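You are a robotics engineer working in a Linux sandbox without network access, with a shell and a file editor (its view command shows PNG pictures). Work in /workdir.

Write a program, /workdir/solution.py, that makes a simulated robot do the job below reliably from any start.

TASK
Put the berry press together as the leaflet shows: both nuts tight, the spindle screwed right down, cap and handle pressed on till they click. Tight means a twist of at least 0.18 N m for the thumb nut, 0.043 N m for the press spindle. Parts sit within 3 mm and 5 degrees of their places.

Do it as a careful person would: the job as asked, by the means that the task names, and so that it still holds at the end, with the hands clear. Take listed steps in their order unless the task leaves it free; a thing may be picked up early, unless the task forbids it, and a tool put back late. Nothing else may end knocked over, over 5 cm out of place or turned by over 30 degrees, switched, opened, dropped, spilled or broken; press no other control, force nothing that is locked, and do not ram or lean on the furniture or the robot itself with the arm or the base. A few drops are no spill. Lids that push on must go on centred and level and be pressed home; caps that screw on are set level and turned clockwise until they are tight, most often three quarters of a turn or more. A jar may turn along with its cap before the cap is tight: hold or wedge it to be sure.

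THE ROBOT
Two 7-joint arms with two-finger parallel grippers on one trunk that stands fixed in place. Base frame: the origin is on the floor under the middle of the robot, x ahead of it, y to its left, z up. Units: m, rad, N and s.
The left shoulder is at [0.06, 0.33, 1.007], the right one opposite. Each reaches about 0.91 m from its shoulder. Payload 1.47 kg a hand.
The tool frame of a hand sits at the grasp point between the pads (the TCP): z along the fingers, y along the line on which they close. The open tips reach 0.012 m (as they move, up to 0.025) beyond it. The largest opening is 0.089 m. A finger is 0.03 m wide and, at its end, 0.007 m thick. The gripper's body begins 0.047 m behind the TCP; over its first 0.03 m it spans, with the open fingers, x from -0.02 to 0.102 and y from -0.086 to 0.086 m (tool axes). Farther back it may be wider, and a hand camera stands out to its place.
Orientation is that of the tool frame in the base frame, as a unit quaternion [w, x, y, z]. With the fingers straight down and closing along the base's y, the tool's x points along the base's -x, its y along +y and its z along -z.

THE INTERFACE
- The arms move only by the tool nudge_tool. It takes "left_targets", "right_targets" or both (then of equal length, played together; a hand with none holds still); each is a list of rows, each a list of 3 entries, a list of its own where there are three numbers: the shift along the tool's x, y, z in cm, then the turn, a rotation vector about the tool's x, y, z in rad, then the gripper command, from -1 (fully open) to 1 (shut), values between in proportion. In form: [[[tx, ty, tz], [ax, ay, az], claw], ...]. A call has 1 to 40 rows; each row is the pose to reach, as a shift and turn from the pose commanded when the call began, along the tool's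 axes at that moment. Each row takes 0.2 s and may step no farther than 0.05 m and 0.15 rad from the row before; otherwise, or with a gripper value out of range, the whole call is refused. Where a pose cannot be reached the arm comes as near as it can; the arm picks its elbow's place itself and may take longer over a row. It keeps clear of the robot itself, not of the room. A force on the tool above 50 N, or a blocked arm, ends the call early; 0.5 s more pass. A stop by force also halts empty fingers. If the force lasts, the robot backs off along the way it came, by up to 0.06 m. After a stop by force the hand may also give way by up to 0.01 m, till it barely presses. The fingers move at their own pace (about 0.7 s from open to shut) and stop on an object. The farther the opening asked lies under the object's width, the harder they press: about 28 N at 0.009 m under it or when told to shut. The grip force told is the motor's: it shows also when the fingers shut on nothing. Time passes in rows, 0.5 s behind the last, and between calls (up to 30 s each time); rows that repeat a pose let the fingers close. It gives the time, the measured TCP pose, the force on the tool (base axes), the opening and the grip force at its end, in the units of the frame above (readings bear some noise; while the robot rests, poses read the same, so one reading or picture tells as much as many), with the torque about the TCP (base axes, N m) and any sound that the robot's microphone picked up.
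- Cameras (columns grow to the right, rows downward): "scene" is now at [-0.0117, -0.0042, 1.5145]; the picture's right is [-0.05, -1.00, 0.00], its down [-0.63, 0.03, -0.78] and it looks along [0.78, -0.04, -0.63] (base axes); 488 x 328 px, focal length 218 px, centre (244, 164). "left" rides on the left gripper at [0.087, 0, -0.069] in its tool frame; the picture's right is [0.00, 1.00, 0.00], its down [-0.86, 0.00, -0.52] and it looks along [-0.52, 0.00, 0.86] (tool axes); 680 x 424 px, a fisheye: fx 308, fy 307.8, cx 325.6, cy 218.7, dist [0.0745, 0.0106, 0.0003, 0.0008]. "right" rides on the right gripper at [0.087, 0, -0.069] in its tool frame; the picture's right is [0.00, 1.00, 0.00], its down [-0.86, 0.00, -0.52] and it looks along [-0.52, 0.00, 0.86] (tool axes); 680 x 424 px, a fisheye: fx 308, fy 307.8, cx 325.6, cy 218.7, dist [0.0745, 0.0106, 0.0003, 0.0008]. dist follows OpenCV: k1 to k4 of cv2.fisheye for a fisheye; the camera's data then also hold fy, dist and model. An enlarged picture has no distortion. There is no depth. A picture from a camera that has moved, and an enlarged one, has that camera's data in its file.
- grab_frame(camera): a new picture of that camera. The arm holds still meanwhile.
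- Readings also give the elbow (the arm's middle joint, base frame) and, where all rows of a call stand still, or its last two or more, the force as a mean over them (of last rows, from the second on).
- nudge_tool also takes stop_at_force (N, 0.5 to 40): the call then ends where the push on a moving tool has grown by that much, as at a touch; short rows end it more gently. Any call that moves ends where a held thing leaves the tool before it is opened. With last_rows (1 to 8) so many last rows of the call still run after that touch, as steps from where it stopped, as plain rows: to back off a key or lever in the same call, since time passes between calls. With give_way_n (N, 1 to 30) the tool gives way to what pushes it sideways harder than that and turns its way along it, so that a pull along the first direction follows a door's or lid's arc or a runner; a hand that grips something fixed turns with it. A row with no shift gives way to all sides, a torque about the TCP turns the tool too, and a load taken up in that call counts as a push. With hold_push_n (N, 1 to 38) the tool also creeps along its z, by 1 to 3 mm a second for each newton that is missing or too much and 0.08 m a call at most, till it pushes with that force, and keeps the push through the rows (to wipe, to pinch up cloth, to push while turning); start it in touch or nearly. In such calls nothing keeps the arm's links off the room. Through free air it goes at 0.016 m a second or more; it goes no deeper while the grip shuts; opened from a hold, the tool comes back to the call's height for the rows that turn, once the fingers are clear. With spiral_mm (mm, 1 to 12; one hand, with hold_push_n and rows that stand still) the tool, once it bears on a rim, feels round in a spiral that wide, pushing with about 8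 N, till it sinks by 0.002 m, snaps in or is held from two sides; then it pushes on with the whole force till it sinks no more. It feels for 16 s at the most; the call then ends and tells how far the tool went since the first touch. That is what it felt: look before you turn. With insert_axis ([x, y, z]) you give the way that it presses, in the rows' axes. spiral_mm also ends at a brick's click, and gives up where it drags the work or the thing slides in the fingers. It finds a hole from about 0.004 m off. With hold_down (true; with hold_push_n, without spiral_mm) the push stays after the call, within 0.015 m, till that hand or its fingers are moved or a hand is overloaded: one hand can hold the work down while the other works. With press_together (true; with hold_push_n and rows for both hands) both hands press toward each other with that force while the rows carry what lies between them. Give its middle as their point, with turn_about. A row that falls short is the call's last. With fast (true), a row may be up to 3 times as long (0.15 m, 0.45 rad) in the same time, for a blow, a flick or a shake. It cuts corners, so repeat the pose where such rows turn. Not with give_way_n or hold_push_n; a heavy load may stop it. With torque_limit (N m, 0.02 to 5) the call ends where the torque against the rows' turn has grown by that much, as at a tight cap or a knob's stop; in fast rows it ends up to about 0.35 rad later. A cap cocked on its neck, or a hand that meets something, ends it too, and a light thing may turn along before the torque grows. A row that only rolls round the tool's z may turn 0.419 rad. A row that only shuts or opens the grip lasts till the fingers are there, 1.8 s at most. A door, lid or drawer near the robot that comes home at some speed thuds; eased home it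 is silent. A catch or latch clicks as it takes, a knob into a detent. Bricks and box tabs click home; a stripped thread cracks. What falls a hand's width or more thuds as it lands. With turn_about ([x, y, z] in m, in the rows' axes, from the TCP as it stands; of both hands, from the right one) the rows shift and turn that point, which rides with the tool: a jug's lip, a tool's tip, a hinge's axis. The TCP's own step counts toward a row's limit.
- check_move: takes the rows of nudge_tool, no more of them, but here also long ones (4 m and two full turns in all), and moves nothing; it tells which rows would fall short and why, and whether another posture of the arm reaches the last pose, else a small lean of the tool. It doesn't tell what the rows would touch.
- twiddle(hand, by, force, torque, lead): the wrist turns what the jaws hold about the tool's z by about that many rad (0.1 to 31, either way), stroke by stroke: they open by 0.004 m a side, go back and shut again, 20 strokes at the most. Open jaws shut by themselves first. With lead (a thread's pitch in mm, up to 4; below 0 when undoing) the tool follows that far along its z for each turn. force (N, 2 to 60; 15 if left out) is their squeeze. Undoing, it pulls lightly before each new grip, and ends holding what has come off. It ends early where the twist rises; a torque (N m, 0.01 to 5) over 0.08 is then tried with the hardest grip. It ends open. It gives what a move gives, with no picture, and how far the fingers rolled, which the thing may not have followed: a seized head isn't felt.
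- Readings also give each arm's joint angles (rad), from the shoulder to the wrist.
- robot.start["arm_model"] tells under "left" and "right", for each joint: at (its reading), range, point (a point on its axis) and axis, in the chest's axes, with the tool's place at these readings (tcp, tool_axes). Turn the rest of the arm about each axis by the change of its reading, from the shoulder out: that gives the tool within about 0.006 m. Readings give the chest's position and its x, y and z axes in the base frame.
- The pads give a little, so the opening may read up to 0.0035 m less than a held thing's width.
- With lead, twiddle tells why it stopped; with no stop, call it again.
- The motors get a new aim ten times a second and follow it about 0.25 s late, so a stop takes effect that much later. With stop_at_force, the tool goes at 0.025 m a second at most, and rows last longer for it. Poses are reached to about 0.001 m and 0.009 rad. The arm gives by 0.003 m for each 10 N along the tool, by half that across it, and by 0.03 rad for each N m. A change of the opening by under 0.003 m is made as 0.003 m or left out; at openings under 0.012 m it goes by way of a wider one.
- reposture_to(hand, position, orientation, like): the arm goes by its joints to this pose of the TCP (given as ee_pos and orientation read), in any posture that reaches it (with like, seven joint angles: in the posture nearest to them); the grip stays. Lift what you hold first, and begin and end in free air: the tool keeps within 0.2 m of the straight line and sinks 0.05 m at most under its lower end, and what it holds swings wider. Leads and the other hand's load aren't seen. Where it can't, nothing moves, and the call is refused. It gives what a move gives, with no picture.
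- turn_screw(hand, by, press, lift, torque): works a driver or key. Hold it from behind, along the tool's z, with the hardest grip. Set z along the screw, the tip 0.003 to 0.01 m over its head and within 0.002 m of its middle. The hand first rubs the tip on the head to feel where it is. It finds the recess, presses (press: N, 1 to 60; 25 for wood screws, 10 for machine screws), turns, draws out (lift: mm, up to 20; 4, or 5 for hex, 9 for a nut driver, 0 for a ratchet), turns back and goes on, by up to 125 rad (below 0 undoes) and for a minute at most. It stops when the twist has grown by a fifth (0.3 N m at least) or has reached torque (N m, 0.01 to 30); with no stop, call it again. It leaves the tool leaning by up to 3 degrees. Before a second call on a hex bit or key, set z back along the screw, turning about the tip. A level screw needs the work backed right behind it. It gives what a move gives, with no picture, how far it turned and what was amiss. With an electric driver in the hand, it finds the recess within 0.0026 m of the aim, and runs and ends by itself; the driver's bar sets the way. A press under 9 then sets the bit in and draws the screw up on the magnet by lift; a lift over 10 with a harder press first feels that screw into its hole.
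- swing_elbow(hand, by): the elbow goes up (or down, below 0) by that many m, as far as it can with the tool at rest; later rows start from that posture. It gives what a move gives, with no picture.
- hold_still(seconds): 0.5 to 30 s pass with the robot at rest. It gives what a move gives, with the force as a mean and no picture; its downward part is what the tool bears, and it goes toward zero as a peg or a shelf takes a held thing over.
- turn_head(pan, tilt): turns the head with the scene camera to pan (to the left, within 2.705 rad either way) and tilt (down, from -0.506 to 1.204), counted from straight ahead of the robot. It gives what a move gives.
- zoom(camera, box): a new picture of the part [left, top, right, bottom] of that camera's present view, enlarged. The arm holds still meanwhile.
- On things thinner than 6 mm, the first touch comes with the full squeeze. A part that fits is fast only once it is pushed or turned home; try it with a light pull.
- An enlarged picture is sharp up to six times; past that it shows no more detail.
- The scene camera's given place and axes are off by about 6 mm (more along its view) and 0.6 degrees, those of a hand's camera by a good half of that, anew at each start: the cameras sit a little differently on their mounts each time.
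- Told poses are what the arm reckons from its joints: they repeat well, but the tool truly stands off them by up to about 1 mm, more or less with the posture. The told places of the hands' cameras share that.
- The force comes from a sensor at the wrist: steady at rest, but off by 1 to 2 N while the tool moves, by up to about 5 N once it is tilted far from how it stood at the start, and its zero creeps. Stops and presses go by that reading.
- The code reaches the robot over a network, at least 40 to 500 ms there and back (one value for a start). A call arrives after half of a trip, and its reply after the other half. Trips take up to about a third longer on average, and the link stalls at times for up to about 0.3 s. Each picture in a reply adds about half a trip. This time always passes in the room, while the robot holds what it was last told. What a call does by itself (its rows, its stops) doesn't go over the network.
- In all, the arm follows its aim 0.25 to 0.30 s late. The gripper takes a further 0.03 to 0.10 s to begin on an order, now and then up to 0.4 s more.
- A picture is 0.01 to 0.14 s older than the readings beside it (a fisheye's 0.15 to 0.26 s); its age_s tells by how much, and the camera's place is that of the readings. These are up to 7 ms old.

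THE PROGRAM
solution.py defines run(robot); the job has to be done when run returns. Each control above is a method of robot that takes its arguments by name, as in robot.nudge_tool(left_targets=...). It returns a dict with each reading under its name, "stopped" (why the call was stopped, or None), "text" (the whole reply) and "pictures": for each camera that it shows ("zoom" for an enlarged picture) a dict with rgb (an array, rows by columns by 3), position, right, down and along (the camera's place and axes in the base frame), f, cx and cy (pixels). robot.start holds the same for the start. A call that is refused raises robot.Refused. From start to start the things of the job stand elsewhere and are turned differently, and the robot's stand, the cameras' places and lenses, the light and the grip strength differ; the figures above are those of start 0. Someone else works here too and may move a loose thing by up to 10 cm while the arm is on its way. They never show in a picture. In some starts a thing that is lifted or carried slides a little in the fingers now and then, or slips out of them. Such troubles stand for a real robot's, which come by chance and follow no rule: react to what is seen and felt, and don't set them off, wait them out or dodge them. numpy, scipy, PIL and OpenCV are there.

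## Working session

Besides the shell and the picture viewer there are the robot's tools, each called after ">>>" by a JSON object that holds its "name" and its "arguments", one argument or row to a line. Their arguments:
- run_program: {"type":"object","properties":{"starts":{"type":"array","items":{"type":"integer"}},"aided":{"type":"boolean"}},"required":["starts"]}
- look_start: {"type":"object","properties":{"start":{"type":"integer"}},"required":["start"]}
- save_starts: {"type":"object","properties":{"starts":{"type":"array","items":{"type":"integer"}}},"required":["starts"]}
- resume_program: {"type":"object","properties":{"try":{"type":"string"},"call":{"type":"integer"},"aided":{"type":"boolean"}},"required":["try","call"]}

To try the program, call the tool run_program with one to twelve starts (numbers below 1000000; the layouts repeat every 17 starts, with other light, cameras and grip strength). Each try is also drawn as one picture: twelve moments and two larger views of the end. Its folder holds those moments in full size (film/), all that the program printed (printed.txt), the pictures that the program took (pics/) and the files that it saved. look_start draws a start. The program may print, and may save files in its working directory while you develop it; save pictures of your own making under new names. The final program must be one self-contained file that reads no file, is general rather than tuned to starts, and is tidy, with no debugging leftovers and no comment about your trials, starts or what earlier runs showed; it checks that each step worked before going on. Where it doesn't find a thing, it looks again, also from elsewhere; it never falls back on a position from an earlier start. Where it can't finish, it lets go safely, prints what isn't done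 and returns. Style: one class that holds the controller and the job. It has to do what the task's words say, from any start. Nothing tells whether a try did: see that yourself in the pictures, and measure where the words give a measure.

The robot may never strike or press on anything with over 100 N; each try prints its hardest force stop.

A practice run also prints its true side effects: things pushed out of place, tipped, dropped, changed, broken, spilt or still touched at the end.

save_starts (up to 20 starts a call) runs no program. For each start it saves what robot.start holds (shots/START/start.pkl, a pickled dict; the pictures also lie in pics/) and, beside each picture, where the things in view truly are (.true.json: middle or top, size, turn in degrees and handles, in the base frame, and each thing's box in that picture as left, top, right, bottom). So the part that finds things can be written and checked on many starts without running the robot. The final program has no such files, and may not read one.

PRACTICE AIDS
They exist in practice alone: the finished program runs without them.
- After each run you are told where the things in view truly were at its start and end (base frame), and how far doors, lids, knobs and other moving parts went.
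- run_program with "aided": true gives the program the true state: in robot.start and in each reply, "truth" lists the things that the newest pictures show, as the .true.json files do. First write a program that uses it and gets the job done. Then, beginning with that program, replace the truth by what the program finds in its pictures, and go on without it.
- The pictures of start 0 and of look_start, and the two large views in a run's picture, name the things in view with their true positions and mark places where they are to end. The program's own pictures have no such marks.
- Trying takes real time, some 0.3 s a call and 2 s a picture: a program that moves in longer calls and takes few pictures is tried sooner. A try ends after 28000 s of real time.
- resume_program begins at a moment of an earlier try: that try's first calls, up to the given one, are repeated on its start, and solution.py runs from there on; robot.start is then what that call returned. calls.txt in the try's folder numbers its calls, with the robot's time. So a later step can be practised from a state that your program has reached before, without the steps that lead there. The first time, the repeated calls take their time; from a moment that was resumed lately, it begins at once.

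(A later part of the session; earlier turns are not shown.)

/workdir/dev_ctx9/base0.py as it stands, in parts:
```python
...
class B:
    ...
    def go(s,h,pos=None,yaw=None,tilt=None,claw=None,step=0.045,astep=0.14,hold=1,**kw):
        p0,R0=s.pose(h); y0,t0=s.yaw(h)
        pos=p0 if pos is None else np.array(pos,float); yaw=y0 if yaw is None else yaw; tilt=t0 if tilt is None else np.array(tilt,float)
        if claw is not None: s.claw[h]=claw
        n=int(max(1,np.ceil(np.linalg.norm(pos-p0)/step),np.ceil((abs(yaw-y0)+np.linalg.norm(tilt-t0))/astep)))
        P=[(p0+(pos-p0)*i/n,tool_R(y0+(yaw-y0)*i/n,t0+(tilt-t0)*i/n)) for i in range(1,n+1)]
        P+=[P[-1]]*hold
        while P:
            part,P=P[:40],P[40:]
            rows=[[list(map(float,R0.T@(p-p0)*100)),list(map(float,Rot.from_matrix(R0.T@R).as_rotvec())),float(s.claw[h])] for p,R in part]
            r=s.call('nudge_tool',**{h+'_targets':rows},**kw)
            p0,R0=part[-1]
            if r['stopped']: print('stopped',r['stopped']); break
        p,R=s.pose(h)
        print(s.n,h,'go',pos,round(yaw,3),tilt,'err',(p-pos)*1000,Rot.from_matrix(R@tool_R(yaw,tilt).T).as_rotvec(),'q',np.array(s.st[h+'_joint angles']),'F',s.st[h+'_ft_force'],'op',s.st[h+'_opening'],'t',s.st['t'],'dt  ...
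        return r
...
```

View /workdir/v/a.png

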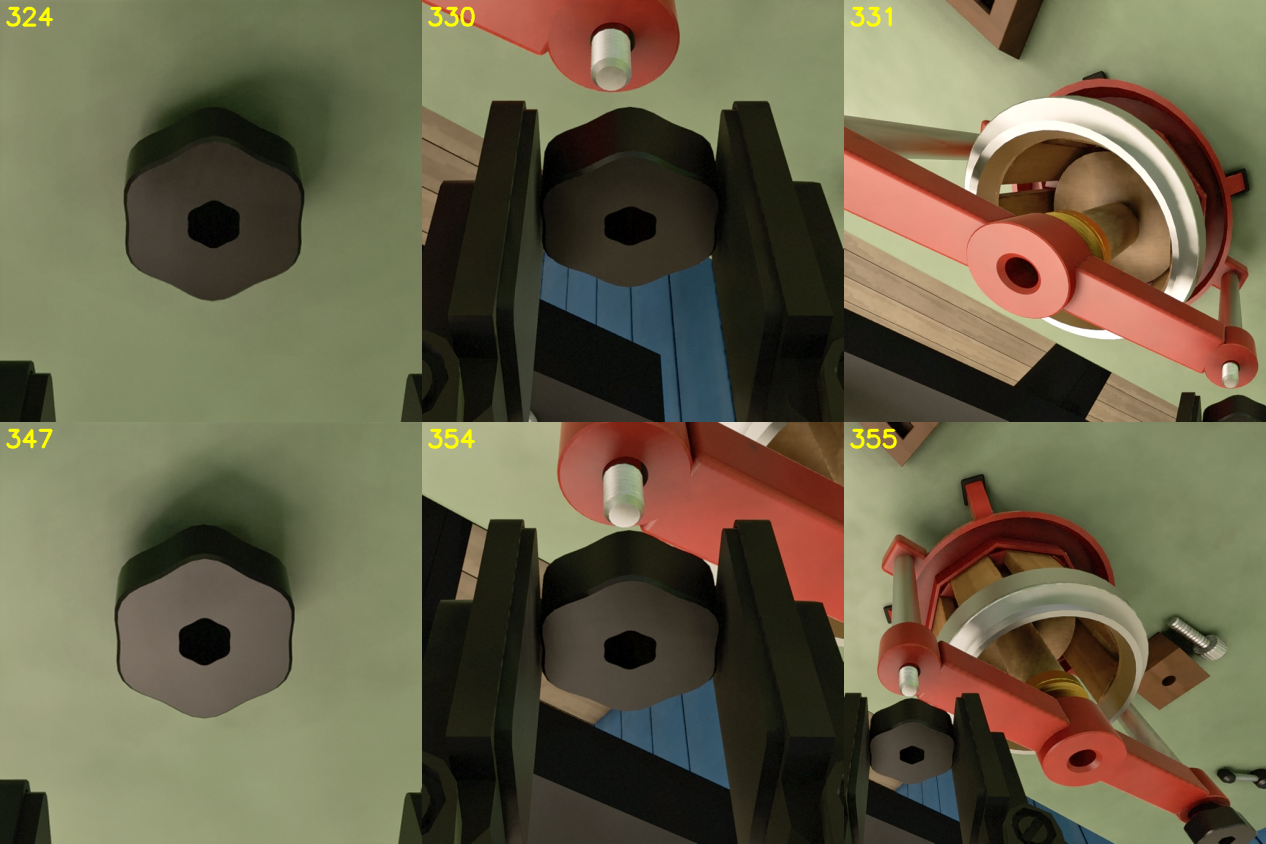

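```bash
cd /workdir; for s in 116 121; do echo "--- $s"; cat runs/040_start$s/printed.txt; grep -n -B7 -A7 "above 50\|over 50\|50 N\|left the tool" runs/040_start$s/log.txt | grep -v "^[0-9]*-> \| check " | sed 's/ q [-0-9. ]*/ /; s/nudge_tool //' | cut -c1-260 | head -70; done
```

```text
--- 116
Trouble: stopped in row 11 (left hand): the force on the tool passed its limit at 50 N (the readings are from after the stop); the commanded pose is now the mea
Trouble: the sieve is not where it was seen
Trouble: stopped in row 2 (right hand): the force on the tool passed its limit at 50 N (the readings are from after the stop); the commanded pose is now the mea
ALL DONE
t 1321 calls 511 cpu 82
81-  #47 picture 14 left f=334
82-    locate pan 0.94
83-< locate cpu 0.1 True pan [571.1 94.7 739.0 yaw 6.4 tilt 0.2] d [-0.64 -0.35 -0.52 | -0.13 0.04 0.29]
84-  #48 t=114 left n=4  pos [554.8, 34.6, 844.0] F [-0.1, -0.3, 0.0] M [0.05, -0.01, 0.01] op 8.2 
85-  #49 t=116 left n=7 {'stop_at_force': 5} pos [554.5, 34.3, 829.0] F [0.2, -0.2, 0.5] M [0.04, -0.02, 0.0] op 8.2 STOP row 7 (left hand): asked
86-  #50 t=117 left n=2  pos [554.4, 34.4, 829.0] F [-0.2, 0.2, 0.3] M [0.03, 0.09, 0.09] op 3.9 
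87-  #51 t=119 left n=4  pos [554.4, 34.2, 829.0] F [-6.4, 13.5, 5.1] M [0.22, -0.03, -0.19] op 3.9 
88:  #52 t=122 left n=11  pos [560.6, 1.6, 828.4] F [0.8, -2.7, 0.0] M [0.12, -0.1, 0.0] op 3.9 STOP row 11 (left hand): the force on the tool passed its limit at 50 N (the readings are from after the stop)
89-  #53 t=123 left n=4  pos [558.5, 3.2, 828.7] F [2.0, -13.9, 0.1] M [0.02, -0.06, 0.01] op 3.9 
90-  #54 t=124 left n=2  pos [558.5, 3.2, 828.9] F [-0.2, -0.2, 0.6] M [0.03, 0.01, 0.01] op 8.2 
91-  #55 t=126 left n=5  pos [561.9, 12.3, 898.8] F [-0.3, -0.1, -0.4] M [0.02, -0.03, 0.01] op 8.2 
92:< pull_pan FAILED RuntimeError('stopped in row 11 (left hand): the force on the tool passed its limit at 50 N (the readings are from after the stop); the commanded pose is now the measured one')
93:PRINT Trouble: stopped in row 11 (left hand): the force on the tool passed its limit at 50 N (the readings are from after the stop); the commanded pose is now the mea
94-
96-  #56 t=127 left n=2  pos [561.1, 12.3, 898.4] F [0.1, 0.0, -0.1] M [0.02, 0.02, 0.01] op 12.1 
97-  #57 t=130 left n=10 {'stop_at_force': 12} pos [561.6, 11.2, 938.9] F [-0.1, -0.2, -0.3] M [0.03, -0.02, 0.01] op 12.1 
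98-< recover cpu 0.0  
100-  #58 t=134 left n=17  pos [510.4, 43.4, 1082.9] F [-0.1, -0.3, -0.3] M [0.04, -0.01, 0.01] op 88.9 
--
1059-  #492 t=1293 right n=2  pos [571.8, 57.6, 1025.6] F [0.1, -0.1, 6.9] M [-0.14, 0.18, 0.01] op 0.0 
1060-  #493 t=1294 right n=2  pos [571.5, 57.4, 1025.6] F [1.7, 0.8, 9.2] M [-0.09, 0.17, 0.0] op 0.0 
1061-  #494 t=1295 right n=2  pos [571.5, 57.3, 1025.5] F [0.6, 0.5, 12.8] M [-0.15, 0.25, 0.0] op 0.0 
1062-  #495 t=1296 right n=2  pos [571.3, 57.3, 1025.5] F [1.4, 0.5, 14.7] M [-0.14, 0.22, 0.01] op 0.0 
1063-  #496 t=1297 right n=2  pos [571.6, 57.4, 1025.5] F [0.0, -0.1, 18.3] M [-0.19, 0.32, 0.0] op 0.0 
1064-  #497 t=1298 right n=2  pos [571.6, 57.5, 1025.4] F [0.5, -0.4, 20.4] M [-0.21, 0.28, 0.01] op 0.0 
1065-  #498 t=1299 right n=2  pos [571.3, 57.3, 1024.6] F [-0.1, -0.2, 23.5] M [-0.17, 0.22, 0.0] op 0.0 
1066:  #499 t=1300 right n=2  pos [571.1, 57.1, 1024.4] F [1.0, 0.2, 1.8] M [-0.13, 0.13, 0.01] op 0.0 STOP row 2 (right hand): the force on the tool passed its limit at 50 N (the readings are from after the stop)
1067-     extra {'heard': 'snap'}
1068:PRINT Trouble: stopped in row 2 (right hand): the force on the tool passed its limit at 50 N (the readings are from after the stop); the commanded pose is now the mea
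1069-
1071-  #500 t=1302 right n=2  pos [571.5, 57.1, 1024.5] F [0.5, 0.5, 3.3] M [-0.11, 0.11, 0.0] op 0.0 
1072-  #501 t=1305 right n=10 {'stop_at_force': 12} pos [571.4, 56.9, 1063.3] F [0.5, 0.4, 0.6] M [-0.08, 0.09, 0.0] op 3.9 
1073-< recover cpu 0.0  
1074-  #502 t=1307 right n=2  pos [571.2, 57.9, 1047.4] F [0.7, 0.4, 0.8] M [-0.08, 0.12, 0.01] op 0.0 
1075-  #503 t=1308 right n=3  pos [571.0, 57.6, 1035.1] F [0.7, 0.4, 0.4] M [-0.08, 0.11, 0.01] op 0.0 
--- 121
Trouble: stopped in row 21 (left hand): the held thing left the tool; the commanded pose is now the measured one
ALL DONE
t 1279 calls 389 cpu 58
64-  #36 picture 12 left f=325
65-    locate pan 0.91
66-< locate cpu 0.1 True pan [650.5 37.9 740.8 yaw -86.3 tilt 0.2] d [-0.45 -0.50 -0.03 | 0.07 -0.24 0.02]
67-  #37 t=121 left n=4  pos [592.0, 58.4, 845.7] F [-0.3, 0.3, 0.3] M [-0.04, -0.03, -0.01] op 8.8 
68-  #38 t=123 left n=7 {'stop_at_force': 5} pos [592.1, 56.8, 830.1] F [-1.7, 1.2, 1.5] M [-0.01, 0.0, 0.01] op 8.5 STOP row 7 (left hand): asked
69-  #39 t=125 left n=2  pos [591.0, 57.2, 829.9] F [-2.8, 0.9, 1.2] M [-0.01, 0.05, 0.06] op 4.0 
70-  #40 t=127 left n=4  pos [587.8, 59.2, 830.0] F [12.2, -5.5, 0.4] M [-0.12, -0.25, -0.09] op 4.0 
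71:  #41 t=132 left n=21  pos [481.6, 91.6, 832.9] F [0.2, 0.0, 1.0] M [-0.03, -0.01, 0.0] op 0.0 STOP row 21 (left hand): the held thing left the tool
72-  #42 t=134 left n=3  pos [487.9, 90.7, 832.8] F [-0.2, 0.2, 0.4] M [-0.03, -0.04, -0.01] op 0.0 
73-  #43 t=135 left n=2  pos [487.3, 90.6, 832.7] F [-2.1, 0.8, -0.7] M [-0.03, 0.04, 0.03] op 8.1 
74-  #44 t=137 left n=5  pos [488.0, 89.8, 903.6] F [-0.1, 0.2, 0.1] M [-0.03, -0.01, -0.01] op 8.1 
75:< pull_pan FAILED RuntimeError('stopped in row 21 (left hand): the held thing left the tool; the commanded pose is now the measured one')
76:PRINT Trouble: stopped in row 21 (left hand): the held thing left the tool; the commanded pose is now the measured one
77-
79-  #45 t=139 left n=2  pos [488.1, 89.8, 903.5] F [-0.1, 0.3, 0.2] M [-0.04, -0.01, -0.01] op 12.0 
80-  #46 t=142 left n=10 {'stop_at_force': 12} pos [488.2, 90.4, 942.9] F [-0.1, 0.3, 0.3] M [-0.03, 0.0, -0.01] op 12.0 
81-< recover cpu 0.0  
83-  #47 t=144 left n=6  pos [564.0, 3.8, 1084.8] F [0.2, 0.1, 0.5] M [0.0, 0.03, -0.01] op 88.8 
```

```bash
cd /workdir; grep -H "Trouble" runs/02[5-9]*/printed.txt runs/040*/printed.txt | grep -v "040_start112" | sed 's#runs/##; s#/printed.txt:Trouble##' | cut -c1-110 | uniq -c; sed -n '/def build_pan\|^def pan\|PAN/,+3p' dev/p2_parts.py | head -60
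```

```text
      1 025_start68: the hoop slipped out of the fingers
      1 025_start68: the fingers did not get to the hoop
      1 025_start68: the hoop has been moved
      1 025_start68: the nut 2 slipped out of the fingers
      1 025_start68: the spindle slipped out of the fingers
      1 025_start70: the spindle has been moved
      1 025_start71: the yoke is stuck
      1 025_start71: the yoke slipped out of the fingers
      1 025_start72: the ram has been moved
      1 025_start72: row 8 steps farther than a row can; nothing moved
      1 025_start72: row 3 steps farther than a row can; nothing moved
      1 025_start74: the spindle has been moved
      1 025_start75: the spindle slipped out of the fingers
      1 027_start76: the spindle is not where it was seen
      1 027_start77: the fingers did not get to the spindle
      1 027_start79: the yoke slipped out of the fingers
      1 027_start85: the ram slipped out of the fingers
      1 027_start85: the fingers did not close on the nut 2
      1 027_start85: the nut 2 is not where it was seen
     10 027_start91: the right camera could not be calibrated
      1 029_start101: the fingers did not close on the yoke
      1 029_start101: the yoke is not where it was seen
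      1 029_start101: the nut 2 is not screwed down tight
      2 029_start101: the nut 2 was not found
      1 029_start102: the spindle is not where it was seen
      2 029_start103: the cap slipped out of the fingers
      1 029_start106: the stave 6 did not go into its place
      6 029_start106: the fingers did not close on the stave 6
      1 029_start106: the stave 6 is not where it was seen
      1 029_start106: the stave 6 did not go into its place
      1 029_start106: the fingers did not close on the stave 6
      1 029_start107: the ram is not where it was seen
      1 029_start108: the fingers did not get to the yoke
      1 029_start108: the yoke is not where it was seen
      1 029_start108: the spindle is not where it was seen
      1 029_start110: the yoke did not go into its place
      1 029_start111: the fingers did not close on the yoke
      1 029_start111: the yoke is not where it was seen
      1 040_start106: the spindle is not where it was seen
      1 040_start113: the fingers did not close on the nut 2
      1 040_start115: the sieve is not where it was seen
      1 040_start116: stopped in row 11 (left hand): the force on the tool passed its limit at 50 N (the readings are 
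      1 040_start116: the sieve is not where it was seen
      1 040_start116: stopped in row 2 (right hand): the force on the tool passed its limit at 50 N (the readings are 
      1 040_start120: the yoke is not where it was seen
      2 040_start120: the spindle is not where it was seen
      1 040_start121: stopped in row 21 (left hand): the held thing left the tool; the commanded pose is now the measu
def pan_model():
    solids = [tube(88.9, 50, 68.5, 84.8, paint="red"), tube(85, 40, 54, paint="red"), tube(64, 54, 70, paint="red"),
              tube(15.9, 38, 58.4, 12.8, at(0, -SPOUT), paint="red")]
    edges = [ring(88.9, 68.5, arc=(-78, 258), count=90), ring(84.8, 68.5, arc=(-78, 258), dark=-1, count=90),
```

```bash
cd /workdir; sed -n 60,135p runs/040_start116/log.txt | grep -v "^> \| check " | sed 's/ q [-0-9. ]*/ /; s/nudge_tool //' | cut -c1-230; echo; sed -n 56,110p runs/040_start121/log.txt | grep -v "^> \| check " | sed 's/ q [-0-9. ]*/ /; s/nudge_tool //' | cut -c1-230; sed -n '/^def pan_model/,/^def /p' dev/p2_parts.py
```

```text
  #35 t=96 left n=10  pos [583.0, 109.3, 889.5] F [0.1, -0.2, -0.3] M [0.05, 0.02, 0.01] op 7.4 
  #36 picture 12 left f=320
    locate pan 0.91
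< locate cpu 0.1 True pan [613.5 55.5 738.6 yaw 6.5 tilt 0.1] d [0.09 0.42 -1.25 | 0.12 0.07 0.08]
  #37 t=98 left n=4  pos [583.6, 109.9, 843.4] F [0.0, 0.1, 0.1] M [-0.02, 0.01, 0.01] op 7.4 
  #38 t=100 left n=7 {'stop_at_force': 5} pos [583.8, 109.3, 829.3] F [0.2, 0.0, 0.4] M [0.02, 0.02, 0.01] op 7.4 STOP row 7 (left hand): asked
  #39 t=101 left n=2  pos [583.5, 109.7, 829.1] F [0.6, 0.3, 0.2] M [-0.05, 0.18, -0.07] op 3.9 
  #40 t=102 left n=4  pos [579.8, 111.7, 829.3] F [11.2, -7.7, -0.2] M [-0.19, -0.25, 0.36] op 3.9 
  #41 t=105 left n=12  pos [539.2, 148.0, 831.7] F [10.0, -10.2, -3.9] M [-0.17, -0.21, 0.25] op 3.9 
  #42 t=106 left n=3  pos [539.4, 147.8, 831.7] F [0.8, -2.8, 1.9] M [0.19, -0.4, 0.21] op 3.9 
  #43 t=107 left n=2  pos [538.7, 149.8, 830.1] F [0.1, -0.1, 0.3] M [0.02, 0.02, 0.0] op 8.2 
  #44 t=109 left n=5  pos [540.3, 149.0, 899.6] F [0.0, -0.3, -0.4] M [0.06, 0.0, 0.0] op 8.2 
  #45 picture 13 left f=216
    locate pan 0.91
< locate cpu 0.2 True pan [571.7 95.0 739.5 yaw 6.1 tilt 0.2] d [2.32 1.40 0.89 | 0.07 0.03 -0.46]
< pull_pan cpu 0.3  pan [571.7 95.0 739.5 yaw 6.1 tilt 0.2] d [-41.69 39.92 -0.36 | 0.19 0.10 -0.38]
  #46 t=113 left n=13  pos [553.5, 34.9, 888.9] F [0.1, 0.1, -0.3] M [0.0, 0.02, 0.0] op 8.2 
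  #47 picture 14 left f=334
    locate pan 0.94
< locate cpu 0.1 True pan [571.1 94.7 739.0 yaw 6.4 tilt 0.2] d [-0.64 -0.35 -0.52 | -0.13 0.04 0.29]
  #48 t=114 left n=4  pos [554.8, 34.6, 844.0] F [-0.1, -0.3, 0.0] M [0.05, -0.01, 0.01] op 8.2 
  #49 t=116 left n=7 {'stop_at_force': 5} pos [554.5, 34.3, 829.0] F [0.2, -0.2, 0.5] M [0.04, -0.02, 0.0] op 8.2 STOP row 7 (left hand): asked
  #50 t=117 left n=2  pos [554.4, 34.4, 829.0] F [-0.2, 0.2, 0.3] M [0.03, 0.09, 0.09] op 3.9 
  #51 t=119 left n=4  pos [554.4, 34.2, 829.0] F [-6.4, 13.5, 5.1] M [0.22, -0.03, -0.19] op 3.9 
  #52 t=122 left n=11  pos [560.6, 1.6, 828.4] F [0.8, -2.7, 0.0] M [0.12, -0.1, 0.0] op 3.9 STOP row 11 (left hand): the force on the tool passed its limit at 50 N (the readings are from after the stop)
  #53 t=123 left n=4  pos [558.5, 3.2, 828.7] F [2.0, -13.9, 0.1] M [0.02, -0.06, 0.01] op 3.9 
  #54 t=124 left n=2  pos [558.5, 3.2, 828.9] F [-0.2, -0.2, 0.6] M [0.03, 0.01, 0.01] op 8.2 
  #55 t=126 left n=5  pos [561.9, 12.3, 898.8] F [-0.3, -0.1, -0.4] M [0.02, -0.03, 0.01] op 8.2 
< pull_pan FAILED RuntimeError('stopped in row 11 (left hand): the force on the tool passed its limit at 50 N (the readings are from after the stop); the commanded pose is now the measured one')
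PRINT Trouble: stopped in row 11 (left hand): the force on the tool passed its limit at 50 N (the readings are from after the stop); the commanded pose is now the mea

  #56 t=127 left n=2  pos [561.1, 12.3, 898.4] F [0.1, 0.0, -0.1] M [0.02, 0.02, 0.01] op 12.1 
  #57 t=130 left n=10 {'stop_at_force': 12} pos [561.6, 11.2, 938.9] F [-0.1, -0.2, -0.3] M [0.03, -0.02, 0.01] op 12.1 
< recover cpu 0.0  
  #58 t=134 left n=17  pos [510.4, 43.4, 1082.9] F [-0.1, -0.3, -0.3] M [0.04, -0.01, 0.01] op 88.9 
  #59 picture 15 left f=540
  #60 t=138 left n=16  pos [603.5, 79.7, 1081.8] F [-0.1, -0.3, 0.1] M [0.06, -0.02, 0.02] op 88.9 
  #61 picture 16 left f=521
  #62 t=142 left n=16  pos [571.4, 175.0, 1083.8] F [0.0, 0.1, 0.2] M [0.0, -0.01, 0.01] op 88.9 
  #63 picture 17 left f=544
< look_for cpu 0.3  pan [573.1 64.7 740.9 yaw 7.4 tilt 0.2] d [-2.12 1.24 1.93 | -0.00 -0.00 1.00]
  #64 t=146 left n=17  pos [556.5, 4.4, 889.5] F [0.2, -0.1, -0.4] M [0.04, 0.04, 0.01] op 7.4 
  #65 picture 18 left f=335
    locate pan 0.94
< locate cpu 0.1 True pan [572.5 64.6 738.4 yaw 7.4 tilt 0.1] d [-0.56 -0.15 -2.50 | -0.05 -0.02 0.05]
  #66 t=148 left n=4  pos [557.0, 3.9, 843.9] F [0.1, -0.1, -0.1] M [0.04, 0.02, 0.0] op 7.4 
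  #67 t=150 left n=7 {'stop_at_force': 5} pos [557.0, 4.3, 829.1] F [0.2, -0.1, 0.6] M [0.04, -0.01, 0.0] op 7.4 STOP row 7 (left hand): asked
  #68 t=151 left n=2  pos [556.8, 3.9, 829.0] F [0.8, -2.7, 0.2] M [0.02, 0.0, -0.05] op 3.9 
  #69 t=152 left n=4  pos [556.8, 3.7, 829.1] F [0.5, 9.5, 1.8] M [0.08, -0.44, -0.26] op 3.9 
  #70 t=154 left n=5  pos [557.0, 0.7, 828.7] F [2.5, 17.2, 3.8] M [0.41, 0.17, -0.15] op 3.9 
  #71 t=155 left n=4  pos [556.9, 0.8, 828.8] F [3.1, 5.5, 1.7] M [0.51, 0.17, 0.0] op 3.9 
  #72 t=157 left n=2  pos [556.9, 1.1, 829.0] F [0.1, 0.0, 0.7] M [0.08, 0.03, 0.01] op 8.2 
  #73 t=158 left n=5  pos [554.3, -4.1, 898.9] F [-0.2, 0.1, 0.2] M [0.0, -0.03, 0.01] op 8.2 
  #74 picture 19 left f=322
    locate pan 0.95
< locate cpu 0.1 True pan [572.4 61.1 740.1 yaw 8.1 tilt 0.1] d [-0.17 -0.38 1.69 | -0.03 -0.19 0.73]
< pull_pan cpu 0.3  pan [572.4 61.1 740.1 yaw 8.1 tilt 0.1] d [-0.63 -3.63 -0.81 | -0.07 -0.21 0.78]
  #75 t=160 left n=2  pos [556.7, 1.2, 889.9] F [0.2, -0.3, -0.1] M [0.06, 0.03, 0.0] op 8.2 
  #76 picture 20 left f=337
    locate pan 0.94
< locate cpu 0.1 True pan [572.2 61.4 739.8 yaw 8.1 tilt 0.0] d [-0.27 0.27 -0.35 | 0.01 0.04 -0.04]
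  #77 t=162 left n=4  pos [556.6, 0.9, 844.0] F [-0.2, -0.4, 0.3] M [0.07, -0.03, 0.01] op 8.2 
  #78 t=164 left n=7 {'stop_at_force': 5} pos [556.9, 0.1, 829.2] F [0.0, 0.1, 0.7] M [0.02, 0.01, 0.01] op 8.2 STOP row 7 (left hand): asked
  #79 t=165 left n=2  pos [557.0, 0.5, 829.2] F [0.2, 0.7, 0.3] M [0.04, -0.02, 0.0] op 3.9 
  #80 t=166 left n=4  pos [556.9, 0.2, 829.2] F [0.5, 12.1, 2.8] M [0.24, -0.05, -0.24] op 3.9 

< calibrate cpu 2.8  pan [651.0 38.4 740.8 yaw -86.3 tilt 0.0] d [0.88 0.35 1.30 | 0.00 0.00 -0.17]
< refine cpu 2.4  leaflet [813.3 9.2 743.6 yaw -7.2 tilt 0.0] d [-1.41 0.74 1.83 | -0.00 -0.00 0.09]; rack [683.4 332.0 740.9 yaw 169.3 tilt 0.0] d [0.27 -1.39 -2.75 | -0.00 -0.00 0.05]; block [594.2 -169.9 740.2 yaw 89.8 tilt 0.0
CHECKPOINT 34 look over the table t=105 cpu 27
===== bring the pan within reach
  #35 t=118 left n=30  pos [590.9, 58.0, 890.3] F [-0.2, 0.4, 0.4] M [-0.04, -0.04, -0.01] op 8.8 
  #36 picture 12 left f=325
    locate pan 0.91
< locate cpu 0.1 True pan [650.5 37.9 740.8 yaw -86.3 tilt 0.2] d [-0.45 -0.50 -0.03 | 0.07 -0.24 0.02]
  #37 t=121 left n=4  pos [592.0, 58.4, 845.7] F [-0.3, 0.3, 0.3] M [-0.04, -0.03, -0.01] op 8.8 
  #38 t=123 left n=7 {'stop_at_force': 5} pos [592.1, 56.8, 830.1] F [-1.7, 1.2, 1.5] M [-0.01, 0.0, 0.01] op 8.5 STOP row 7 (left hand): asked
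  #39 t=125 left n=2  pos [591.0, 57.2, 829.9] F [-2.8, 0.9, 1.2] M [-0.01, 0.05, 0.06] op 4.0 
  #40 t=127 left n=4  pos [587.8, 59.2, 830.0] F [12.2, -5.5, 0.4] M [-0.12, -0.25, -0.09] op 4.0 
  #41 t=132 left n=21  pos [481.6, 91.6, 832.9] F [0.2, 0.0, 1.0] M [-0.03, -0.01, 0.0] op 0.0 STOP row 21 (left hand): the held thing left the tool
  #42 t=134 left n=3  pos [487.9, 90.7, 832.8] F [-0.2, 0.2, 0.4] M [-0.03, -0.04, -0.01] op 0.0 
  #43 t=135 left n=2  pos [487.3, 90.6, 832.7] F [-2.1, 0.8, -0.7] M [-0.03, 0.04, 0.03] op 8.1 
  #44 t=137 left n=5  pos [488.0, 89.8, 903.6] F [-0.1, 0.2, 0.1] M [-0.03, -0.01, -0.01] op 8.1 
< pull_pan FAILED RuntimeError('stopped in row 21 (left hand): the held thing left the tool; the commanded pose is now the measured one')
PRINT Trouble: stopped in row 21 (left hand): the held thing left the tool; the commanded pose is now the measured one

  #45 t=139 left n=2  pos [488.1, 89.8, 903.5] F [-0.1, 0.3, 0.2] M [-0.04, -0.01, -0.01] op 12.0 
  #46 t=142 left n=10 {'stop_at_force': 12} pos [488.2, 90.4, 942.9] F [-0.1, 0.3, 0.3] M [-0.03, 0.0, -0.01] op 12.0 
< recover cpu 0.0  
  #47 t=144 left n=6  pos [564.0, 3.8, 1084.8] F [0.2, 0.1, 0.5] M [0.0, 0.03, -0.01] op 88.8 
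  #48 picture 13 left f=529
  #49 t=149 left n=17  pos [597.1, 64.4, 1083.6] F [-0.4, 0.1, 0.2] M [-0.02, -0.06, -0.01] op 88.8 
  #50 picture 14 left f=502
  #51 t=154 left n=17  pos [624.6, 127.6, 1082.5] F [-0.1, 0.2, 0.1] M [-0.02, -0.02, 0.01] op 88.8 
  #52 picture 15 left f=526
    spot stand pan 0.64 [556.5 69.4 740.7 yaw -86.2 tilt 0.0]
< look_for cpu 3.3  pan [556.9 69.4 740.8 yaw -86.0 tilt 0.0] d [9.42 -1.92 -0.01 | -0.07 0.23 0.33]
  #53 t=162 left n=13  pos [418.4, 462.2, 1096.7] F [0.1, 0.3, 0.1] M [-0.03, 0.01, 0.0] op 88.8 
  #54 t=167 right n=20  pos [501.2, 41.2, 890.5] F [0.2, -0.2, 0.2] M [0.02, 0.02, 0.0] op 8.1 
  #55 picture 16 right f=322
    locate pan 0.92
< locate cpu 0.2 True pan [555.7 68.9 739.8 yaw -85.9 tilt 0.2] d [-1.13 -0.48 -0.98 | -0.20 0.01 0.13]
  #56 t=170 right n=4  pos [500.6, 41.6, 844.2] F [0.2, -0.1, 0.3] M [0.01, 0.02, 0.0] op 8.1 
  #57 t=172 right n=7 {'stop_at_force': 5} pos [501.3, 41.2, 829.0] F [-0.1, -0.1, 0.4] M [0.01, 0.01, 0.01] op 8.1 STOP row 7 (right hand): asked
  #58 t=174 right n=2  pos [500.2, 41.0, 828.8] F [-0.5, -1.3, 0.0] M [-0.04, 0.05, 0.02] op 4.0 
  #59 t=176 right n=4  pos [496.9, 39.0, 829.0] F [11.7, 5.8, 0.1] M [0.18, -0.2, 0.06] op 4.0 
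  #60 t=178 right n=5  pos [491.6, 36.8, 829.2] F [11.4, 4.4, 0.3] M [0.19, -0.2, 0.04] op 4.0 
  #61 t=179 right n=3  pos [491.8, 36.9, 829.2] F [1.8, -2.5, 0.1] M [0.18, -0.04, -0.05] op 4.0 
  #62 t=180 right n=2  pos [491.2, 37.3, 829.1] F [0.0, 0.3, 0.7] M [0.03, 0.0, 0.01] op 8.1 
  #63 t=182 right n=5  pos [492.3, 38.1, 899.3] F [0.1, 0.0, 0.4] M [0.0, -0.01, 0.0] op 8.1 
  #64 picture 17 right f=313
    locate pan 0.93
< locate cpu 0.2 True pan [547.5 64.3 739.9 yaw -86.2 tilt 0.1] d [0.12 -0.57 0.13 | 0.10 0.06 -0.35]
< pull_pan cpu 0.5  pan [547.5 64.3 739.9 yaw -86.2 tilt 0.1] d [-9.41 -5.15 -0.85 | -0.10 0.06 -0.21]
def pan_model():
    solids = [tube(88.9, 50, 68.5, 84.8, paint="red"), tube(85, 40, 54, paint="red"), tube(64, 54, 70, paint="red"),
              tube(15.9, 38, 58.4, 12.8, at(0, -SPOUT), paint="red")]
    edges = [ring(88.9, 68.5, arc=(-78, 258), count=90), ring(84.8, 68.5, arc=(-78, 258), dark=-1, count=90),
             ring(15.9, 58.4, at(0, -SPOUT), arc=(150, 390)), ring(12.8, 58.4, at(0, -SPOUT), dark=-1)]
    limbs = []
    for k in range(8):
        edges += [line((5, side, FLOOR), (39, side, FLOOR), at(degrees=45 * k), dark=(0, -side, 0)) for side in (1, -1)]
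        wall = at(degrees=22.5 + 45 * k)
        edges += [line((64.3, -24, FLOOR - 0.3), (64.3, 24, FLOOR - 0.3), wall, dark=(1, 0, 0)),
                  line((49.1, -16, FLOOR), (49.1, 16, FLOOR), wall, dark=(1, 0, 0))]
    for post in at(POST), at(-POST):
        solids += [tube(8, 70, SHOULDER, 0, post, paint="steel"), tube(4, SHOULDER, STUD, 0, post, paint="steel"),
                   slab(13, 12, 48, 68, post, paint="red")]
        edges += [ring(8, SHOULDER, post, dark=1, count=24), ring(3, STUD, post, count=16)]
        limbs += [limb(3.9, 192, 220, post, count=10), limb(8, 80, 185, post, count=10)]
    solids += [slab(20, 8.5, 0, 40, at(degrees=45 + 90 * k) @ at(87), "red") for k in range(4)]
    return model(solids, edges, limbs)


def leaflet_model():
```

```bash
cd /workdir; for f in runs/02[5-9]*/log.txt runs/040*/log.txt; do awk -v f=$f '/===== bring the pan/{p=1} /===== put the sieve/{p=0} p&&/locate pan/{c=0} p&&/^  #[0-9]* t=/{c++; if(c>=2&&c<=6&&seen) {s=$0; sub(/.*F /,"",s); sub(/ q [-0-9. ]*/,"",s); sub(/STOP row [0-9]* \([a-z]* hand\): asked/,"",s); o=o" | "substr(s,1,60)}} p&&/< locate.*pan \[/{seen=1} p&&/< pull_pan/{r=$0; sub(/.* d /,"",r); print substr(f,6,12), o, "=>", substr(r,1,50); o=""; seen=0}' $f; done | sed 's/ M \[[^]]*\]//g' | cut -c1-250
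```

```text
025_start68/  | [-0.3, -0.1, 0.6] op 7.0 | [-2.0, -1.4, 0.6] op 3.9 | [12.0, 5.5, -0.1] op 3.9 | [13.5, 3.5, -2.4] op 3.9 | [1.5, -2.7, 3.2] op 3.9 => [-120.14 -42.83 -0.00 | -0.03 0.20 -1.00]
025_start69/  | [-0.5, 0.1, 1.6] op 7.0 | [0.3, -0.1, 0.6] op 3.9 | [13.3, -5.8, 0.8] op 3.9 | [14.4, -2.4, -3.3] op 3.9 | [1.0, 3.8, 3.2] op 3.9 => [-47.14 13.33 -0.08 | -0.04 0.11 1.05]
025_start70/  | [-0.2, 0.6, 0.7] op 7.0 | [-2.0, -1.2, -0.1] op 4.1 | [11.0, -6.0, -0.3] op 4.1 | [14.3, -4.7, -3.0] op 3.7 | [2.9, -1.7, 1.9] op 4.1 => [-101.21 33.11 -0.04 | 0.18 -0.02 -0.03]
025_start71/  | [-0.1, -0.2, 0.7] op 7.6 | [-1.8, -1.3, 0.5] op 4.0 | [11.5, 5.7, -0.1] op 4.0 | [14.5, 2.2, -3.6] op 4.0 | [1.5, -4.1, 2.7] op 4.0 => [-34.00 -11.83 -0.14 | -0.19 0.02 -3.47]
025_start71/  | [0.0, 0.1, 0.7] op 6.8 | [-1.8, 1.4, 1.0] op 4.0 | [11.0, -6.2, 0.0] op 4.0 | [10.7, -7.6, 0.1] op 4.0 | [0.3, -2.3, 2.4] op 4.0 => [-9.00 5.51 -0.07 | 0.24 0.01 2.25]
025_start72/  | [-0.1, 0.0, 0.7] op 7.1 | [0.0, -0.5, 0.1] op 4.0 | [8.6, 6.0, 0.0] op 4.0 | [9.2, 15.1, -0.7] op 4.0 | [2.8, 6.4, -0.4] op 4.0 => [-40.77 -61.27 0.41 | -0.10 -0.05 0.09]
025_start72/  | [-0.4, 0.0, 0.6] op 7.1 | [-0.3, 2.2, 0.1] op 4.0 | [-2.8, -12.8, 4.7] op 4.0 | [6.1, -16.1, 2.1] op 4.0 | [6.2, -4.3, 0.1] op 4.0 => [-6.40 22.17 0.22 | 0.14 0.14 -2.37]
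025_start72/  | [-0.2, 0.2, 0.7] op 8.0 | [-0.7, 2.5, 0.0] op 4.0 | [-3.7, -12.6, 4.5] op 4.0 | [-1.9, -18.9, 6.0] op 4.0 | [1.1, -4.6, 1.8] op 4.0 => [-0.77 2.74 -0.25 | 0.02 0.02 -0.97]
025_start73/  | [-0.4, -0.1, 0.5] op 8.0 | [0.2, -0.4, 0.2] op 4.0 | [12.2, -5.3, 0.2] op 4.0 | [13.8, -2.7, -2.2] op 4.0 | [2.4, 1.7, 2.5] op 4.0 => [-95.95 22.19 -0.22 | -0.16 -0.02 0.89]
025_start74/  | [-0.1, -0.1, 0.5] op 7.2 | [0.3, -0.2, -0.2] op 4.0 | [-3.0, 13.7, 4.1] op 4.3 | [4.3, 16.9, 2.5] op 4.0 | [6.3, 2.5, 0.0] op 4.0 => [-4.81 -11.86 0.02 | -0.06 0.16 2.57]
025_start74/  | [0.2, 0.0, 0.5] op 7.9 | [0.6, -0.3, -0.1] op 4.3 | [-1.8, 12.0, 3.4] op 4.0 | [1.7, 16.8, 3.9] op 4.0 | [0.8, 6.5, 1.5] op 4.0 => [-0.98 -2.72 0.00 | 0.02 0.00 1.71]
025_start74/  | [0.1, 0.1, 0.6] op 7.9 | [0.4, 0.1, 0.1] op 4.0 | [-2.2, 13.2, 3.7] op 4.0 | [1.0, 16.1, 3.7] op 4.0 | [0.9, 4.9, 1.4] op 4.0 => [-1.04 -4.36 -0.19 | 0.03 0.04 1.97]
025_start75/  | [-0.2, -0.2, 0.4] op 7.2 | [-1.1, 2.5, 1.0] op 4.1 | [12.7, -6.0, 0.0] op 4.1 | [13.6, -4.6, -0.2] op 4.1 | [1.6, 2.2, 2.3] op 4.1 => [-26.26 9.86 0.03 | 0.12 -0.05 0.52]
027_start76/  | [-0.2, 0.1, 1.0] op 7.2 | [0.4, 0.0, 0.4] op 4.0 | [11.8, -8.3, 0.3] op 4.0 | [12.8, -5.4, 0.4] op 4.0 | [2.9, 0.8, 1.8] op 4.0 => [-16.95 8.97 0.31 | 0.14 0.07 0.06]
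027_start77/  | [0.0, -0.4, 0.6] op 7.6 | [0.1, -0.1, 0.4] op 3.9 | [5.4, -8.0, 0.4] op 3.9 | [11.0, -15.7, 0.0] op 3.9 | [7.0, -3.7, 0.0] op 3.9 => [-17.72 26.37 0.68 | -0.03 0.03 -1.09]
027_start77/  | [-0.2, -0.2, 0.8] op 8.1 | [-0.7, -1.4, 0.0] op 3.9 | [9.8, 4.6, -0.2] op 3.9 | [10.4, 11.4, -0.1] op 3.9 | [0.8, 5.4, 0.2] op 3.9 => [-9.79 -9.67 -0.69 | 0.09 -0.05 0.94]
027_start78/  | [-0.1, -0.3, 1.0] op 8.0 | [0.7, 0.9, 0.3] op 3.8 | [12.8, 5.7, 0.1] op 3.8 | [10.0, 11.2, 0.1] op 3.8 | [0.0, 7.3, 0.4] op 3.8 => [-72.44 -64.80 1.03 | -0.06 0.09 0.23]
027_start78/  | [0.0, -0.7, 0.5] op 7.3 | [0.0, 2.2, -0.1] op 3.8 | [-3.0, -14.7, 4.9] op 3.8 | [4.9, -17.6, 3.5] op 3.8 | [8.9, -1.9, -0.2] op 3.8 => [-4.74 23.35 -0.22 | 0.23 -0.16 -1.77]
027_start79/  | [0.1, -0.5, 0.7] op 7.7 | [-0.7, -1.5, 0.0] op 4.1 | [12.6, 4.8, -0.1] op 4.1 | [13.3, 3.4, -3.2] op 4.1 | [2.0, -2.3, 1.9] op 4.1 => [-45.61 -16.55 -0.60 | -0.17 0.02 -0.80]
027_start80/  | [0.3, -0.3, 0.3] op 7.2 | [0.8, -0.4, 0.0] op 4.1 | [12.0, -6.8, 0.1] op 4.1 | [14.7, -7.0, -3.7] op 4.1 | [5.3, -2.6, 0.4] op 4.1 => [-115.75 51.21 -0.16 | 0.03 0.12 0.57]
027_start80/  | [0.2, 0.0, 0.7] op 8.1 | [-0.2, 0.0, 0.0] op 4.1 | [13.5, -8.1, -0.8] op 4.1 | [12.8, -6.4, 0.0] op 4.1 | [1.9, 1.2, 2.5] op 4.1 => [-8.63 4.66 0.06 | 0.02 0.01 0.16]
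027_start81/  | [0.2, 0.5, 0.5] op 7.2 | [-1.1, 1.1, -0.1] op 4.0 | [13.3, -3.9, 0.3] op 4.0 | [14.8, 2.7, -2.7] op 4.0 | [3.2, 3.7, 2.0] op 4.0 => [-125.41 6.70 0.03 | -0.06 0.17 1.40]
027_start82/  | [-0.6, 0.8, 0.7] op 9.0 | [-1.0, 2.8, 0.5] op 3.9 | [10.8, -6.3, 0.0] op 3.9 | [9.1, -10.3, -3.1] op 3.9 | [0.0, -3.6, 1.9] op 3.9 => [-33.75 31.35 -0.03 | 0.17 0.25 -0.82]
027_start82/  | [-0.3, 0.2, 0.6] op 8.2 | [-0.3, 0.1, 0.3] op 3.9 | [-0.2, 11.9, 2.7] op 3.9 | [4.2, 17.3, 3.7] op 3.9 | [4.9, 4.6, 0.0] op 3.9 => [-7.10 -23.25 0.23 | -0.22 -0.18 1.60]
027_start82/  | [-0.1, 0.0, 0.6] op 8.2 | [2.3, -0.7, 0.2] op 3.9 | [-5.1, 16.0, 5.6] op 3.9 | [-1.3, 18.0, 4.6] op 3.9 | [2.4, 5.6, 0.8] op 3.9 => [-0.36 -4.68 -0.03 | 0.02 -0.00 1.01]
027_start84/  | [0.2, -0.1, 0.4] op 7.2 | [-1.9, 0.7, 0.1] op 4.0 | [11.8, -6.0, -0.1] op 4.0 | [14.2, -4.3, -3.7] op 4.0 | [1.7, 2.3, 2.5] op 4.0 => [-55.12 18.79 0.11 | 0.23 -0.03 0.87]
027_start85/  | [-0.1, -0.1, 0.6] op 8.8 | [-1.9, -0.8, 0.6] op 4.0 | [11.5, 6.4, 0.1] op 4.0 | [14.5, 5.4, -3.1] op 3.5 | [5.4, 1.2, 0.9] op 4.0 => [-115.54 -52.15 -0.97 | -0.07 -0.11 -0.05]
027_start88/  | [-0.1, 0.2, 0.6] op 7.1 | [-2.1, -1.0, 0.7] op 4.0 | [12.1, 6.8, 0.0] op 4.0 | [13.7, 3.5, -0.2] op 4.0 | [1.2, -3.3, 1.4] op 4.0 => [-35.03 -14.00 -0.09 | -0.25 -0.08 -0.19]
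027_start88/  | [0.2, 0.2, 0.6] op 7.7 | [0.1, -0.3, 0.0] op 4.0 | [11.3, -6.4, -0.5] op 4.0 | [11.7, -6.0, -0.4] op 4.0 | [-0.3, 0.4, 2.5] op 4.0 => [-9.73 4.04 0.01 | 0.47 0.14 -0.28]
040_start106  | [-0.3, -0.1, 0.0] op 9.0 | [-0.7, 0.1, 0.1] op 3.8 | [5.3, 9.1, 0.3] op 3.8 | [9.6, 14.1, 0.3] op 3.8 | [4.2, 4.4, -0.1] op 3.8 => [-40.51 -61.01 0.23 | -0.05 0.06 0.68]
040_start106  | [-0.5, -0.3, 0.3] op 7.0 | [-0.6, 0.6, -0.1] op 3.8 | [-2.9, -14.0, 4.6] op 3.8 | [4.6, -17.7, 3.8] op 3.8 | [6.5, -2.1, -0.2] op 3.8 => [-4.28 23.63 -0.16 | 0.15 0.09 -1.09]
040_start106  | [-0.3, -0.2, -0.3] op 8.0 | [-1.0, 1.7, -0.2] op 3.8 | [-3.0, -15.2, 5.0] op 3.8 | [0.6, -20.4, 6.3] op 3.8 | [2.9, -5.2, 1.3] op 3.8 => [-0.47 3.65 0.19 | 0.01 0.06 -0.47]
040_start112  | [-0.6, 0.0, 0.4] op 8.0 | [0.0, 0.0, -0.3] op 4.0 | [6.8, 7.3, -0.1] op 4.0 | [7.5, 15.9, 0.5] op 4.0 | [2.3, 5.2, -0.4] op 4.0 => [-37.17 -52.18 -0.25 | 0.04 -0.03 0.62]
040_start113  | [0.2, 0.1, 0.2] op 7.5 | [-2.0, -1.0, 0.4] op 4.0 | [12.0, 6.4, -0.3] op 4.0 | [13.2, 3.5, -3.1] op 4.0 | [1.2, -2.4, 2.3] op 4.0 => [-45.45 -15.79 -0.39 | -0.08 -0.05 -0.82]
040_start114  | [0.2, -0.3, 0.5] op 7.2 | [0.5, -0.3, 0.0] op 4.2 | [12.5, -7.0, 0.1] op 4.2 | [13.6, -5.5, -3.2] op 4.2 | [4.3, -0.7, 0.8] op 4.2 => [-116.93 51.78 -0.16 | -0.02 0.09 0.53]
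040_start115  | [-0.2, 0.1, 0.4] op 7.2 | [0.0, -0.1, 0.0] op 4.1 | [13.3, -3.5, 0.0] op 4.1 | [14.6, 1.4, -1.8] op 4.1 | [3.5, 3.8, 2.3] op 4.1 => [-125.51 6.28 -0.00 | -0.06 0.01 1.11]
040_start116  | [0.2, 0.0, 0.4] op 7.4 | [0.6, 0.3, 0.2] op 3.9 | [11.2, -7.7, -0.2] op 3.9 | [10.0, -10.2, -3.9] op 3.9 | [0.8, -2.8, 1.9] op 3.9 => [-41.69 39.92 -0.36 | 0.19 0.10 -0.38]
040_start116  | [0.2, -0.2, 0.5] op 8.2 | [-0.2, 0.2, 0.3] op 3.9 | [-6.4, 13.5, 5.1] op 3.9 | [0.8, -2.7, 0.0] op 3.9STOP row 11 (left | [2.0, -13.9, 0.1] op 3.9 => < pull_pan FAILED RuntimeError('stopped in row 11 
040_start116  | [0.2, -0.1, 0.6] op 7.4 | [0.8, -2.7, 0.2] op 3.9 | [0.5, 9.5, 1.8] op 3.9 | [2.5, 17.2, 3.8] op 3.9 | [3.1, 5.5, 1.7] op 3.9 => [-0.63 -3.63 -0.81 | -0.07 -0.21 0.78]
040_start116  | [0.0, 0.1, 0.7] op 8.2 | [0.2, 0.7, 0.3] op 3.9 | [0.5, 12.1, 2.8] op 3.9 | [2.1, 17.4, 3.0] op 3.9 | [3.2, 5.3, 0.3] op 3.9 => [-1.20 -4.25 0.41 | 0.02 0.00 0.70]
040_start118  | [-0.3, 0.5, 0.6] op 7.7 | [-2.1, 1.4, 0.3] op 3.8 | [12.3, -6.4, -0.4] op 3.8 | [13.5, -3.9, -3.5] op 3.8 | [2.0, 1.5, 0.9] op 3.8 => [-54.52 18.88 0.17 | 0.08 -0.04 0.80]
040_start119  | [0.0, -0.2, 0.2] op 6.8 | [-0.6, -0.9, -0.2] op 4.0 | [11.8, 7.0, -0.1] op 4.0 | [14.9, 7.0, -4.5] op 4.0 | [6.1, 1.3, -0.2] op 4.0 => [-116.54 -50.99 0.27 | -0.13 0.00 -0.76]
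040_start120  | [-0.2, -0.2, 0.7] op 7.5 | [-0.5, 0.2, -0.3] op 4.1 | [12.2, -5.6, 0.0] op 4.1 | [14.6, -2.3, -3.1] op 4.1 | [3.6, 2.3, 1.1] op 4.1 => [-45.21 12.80 -0.05 | 0.03 -0.02 0.50]
040_start121  | [-1.7, 1.2, 1.5] op 8.5 | [-2.8, 0.9, 1.2] op 4.0 | [12.2, -5.5, 0.4] op 4.0 | [0.2, 0.0, 1.0] op 0.0STOP row 21 (lef | [-0.2, 0.2, 0.4] op 0.0 => < pull_pan FAILED RuntimeError('stopped in row 21 
040_start121  | [-0.1, -0.1, 0.4] op 8.1 | [-0.5, -1.3, 0.0] op 4.0 | [11.7, 5.8, 0.1] op 4.0 | [11.4, 4.4, 0.3] op 4.0 | [1.8, -2.5, 0.1] op 4.0 => [-9.41 -5.15 -0.85 | -0.10 0.06 -0.21]
040_start122  | [-0.3, -0.2, 0.9] op 8.0 | [-1.2, -0.4, 0.5] op 4.0 | [11.9, 7.7, 0.2] op 4.0 | [13.7, 4.2, 0.4] op 4.0 | [-0.3, -4.3, 3.4] op 4.0 => [-36.08 -14.98 0.48 | -0.37 -0.04 -0.01]
```

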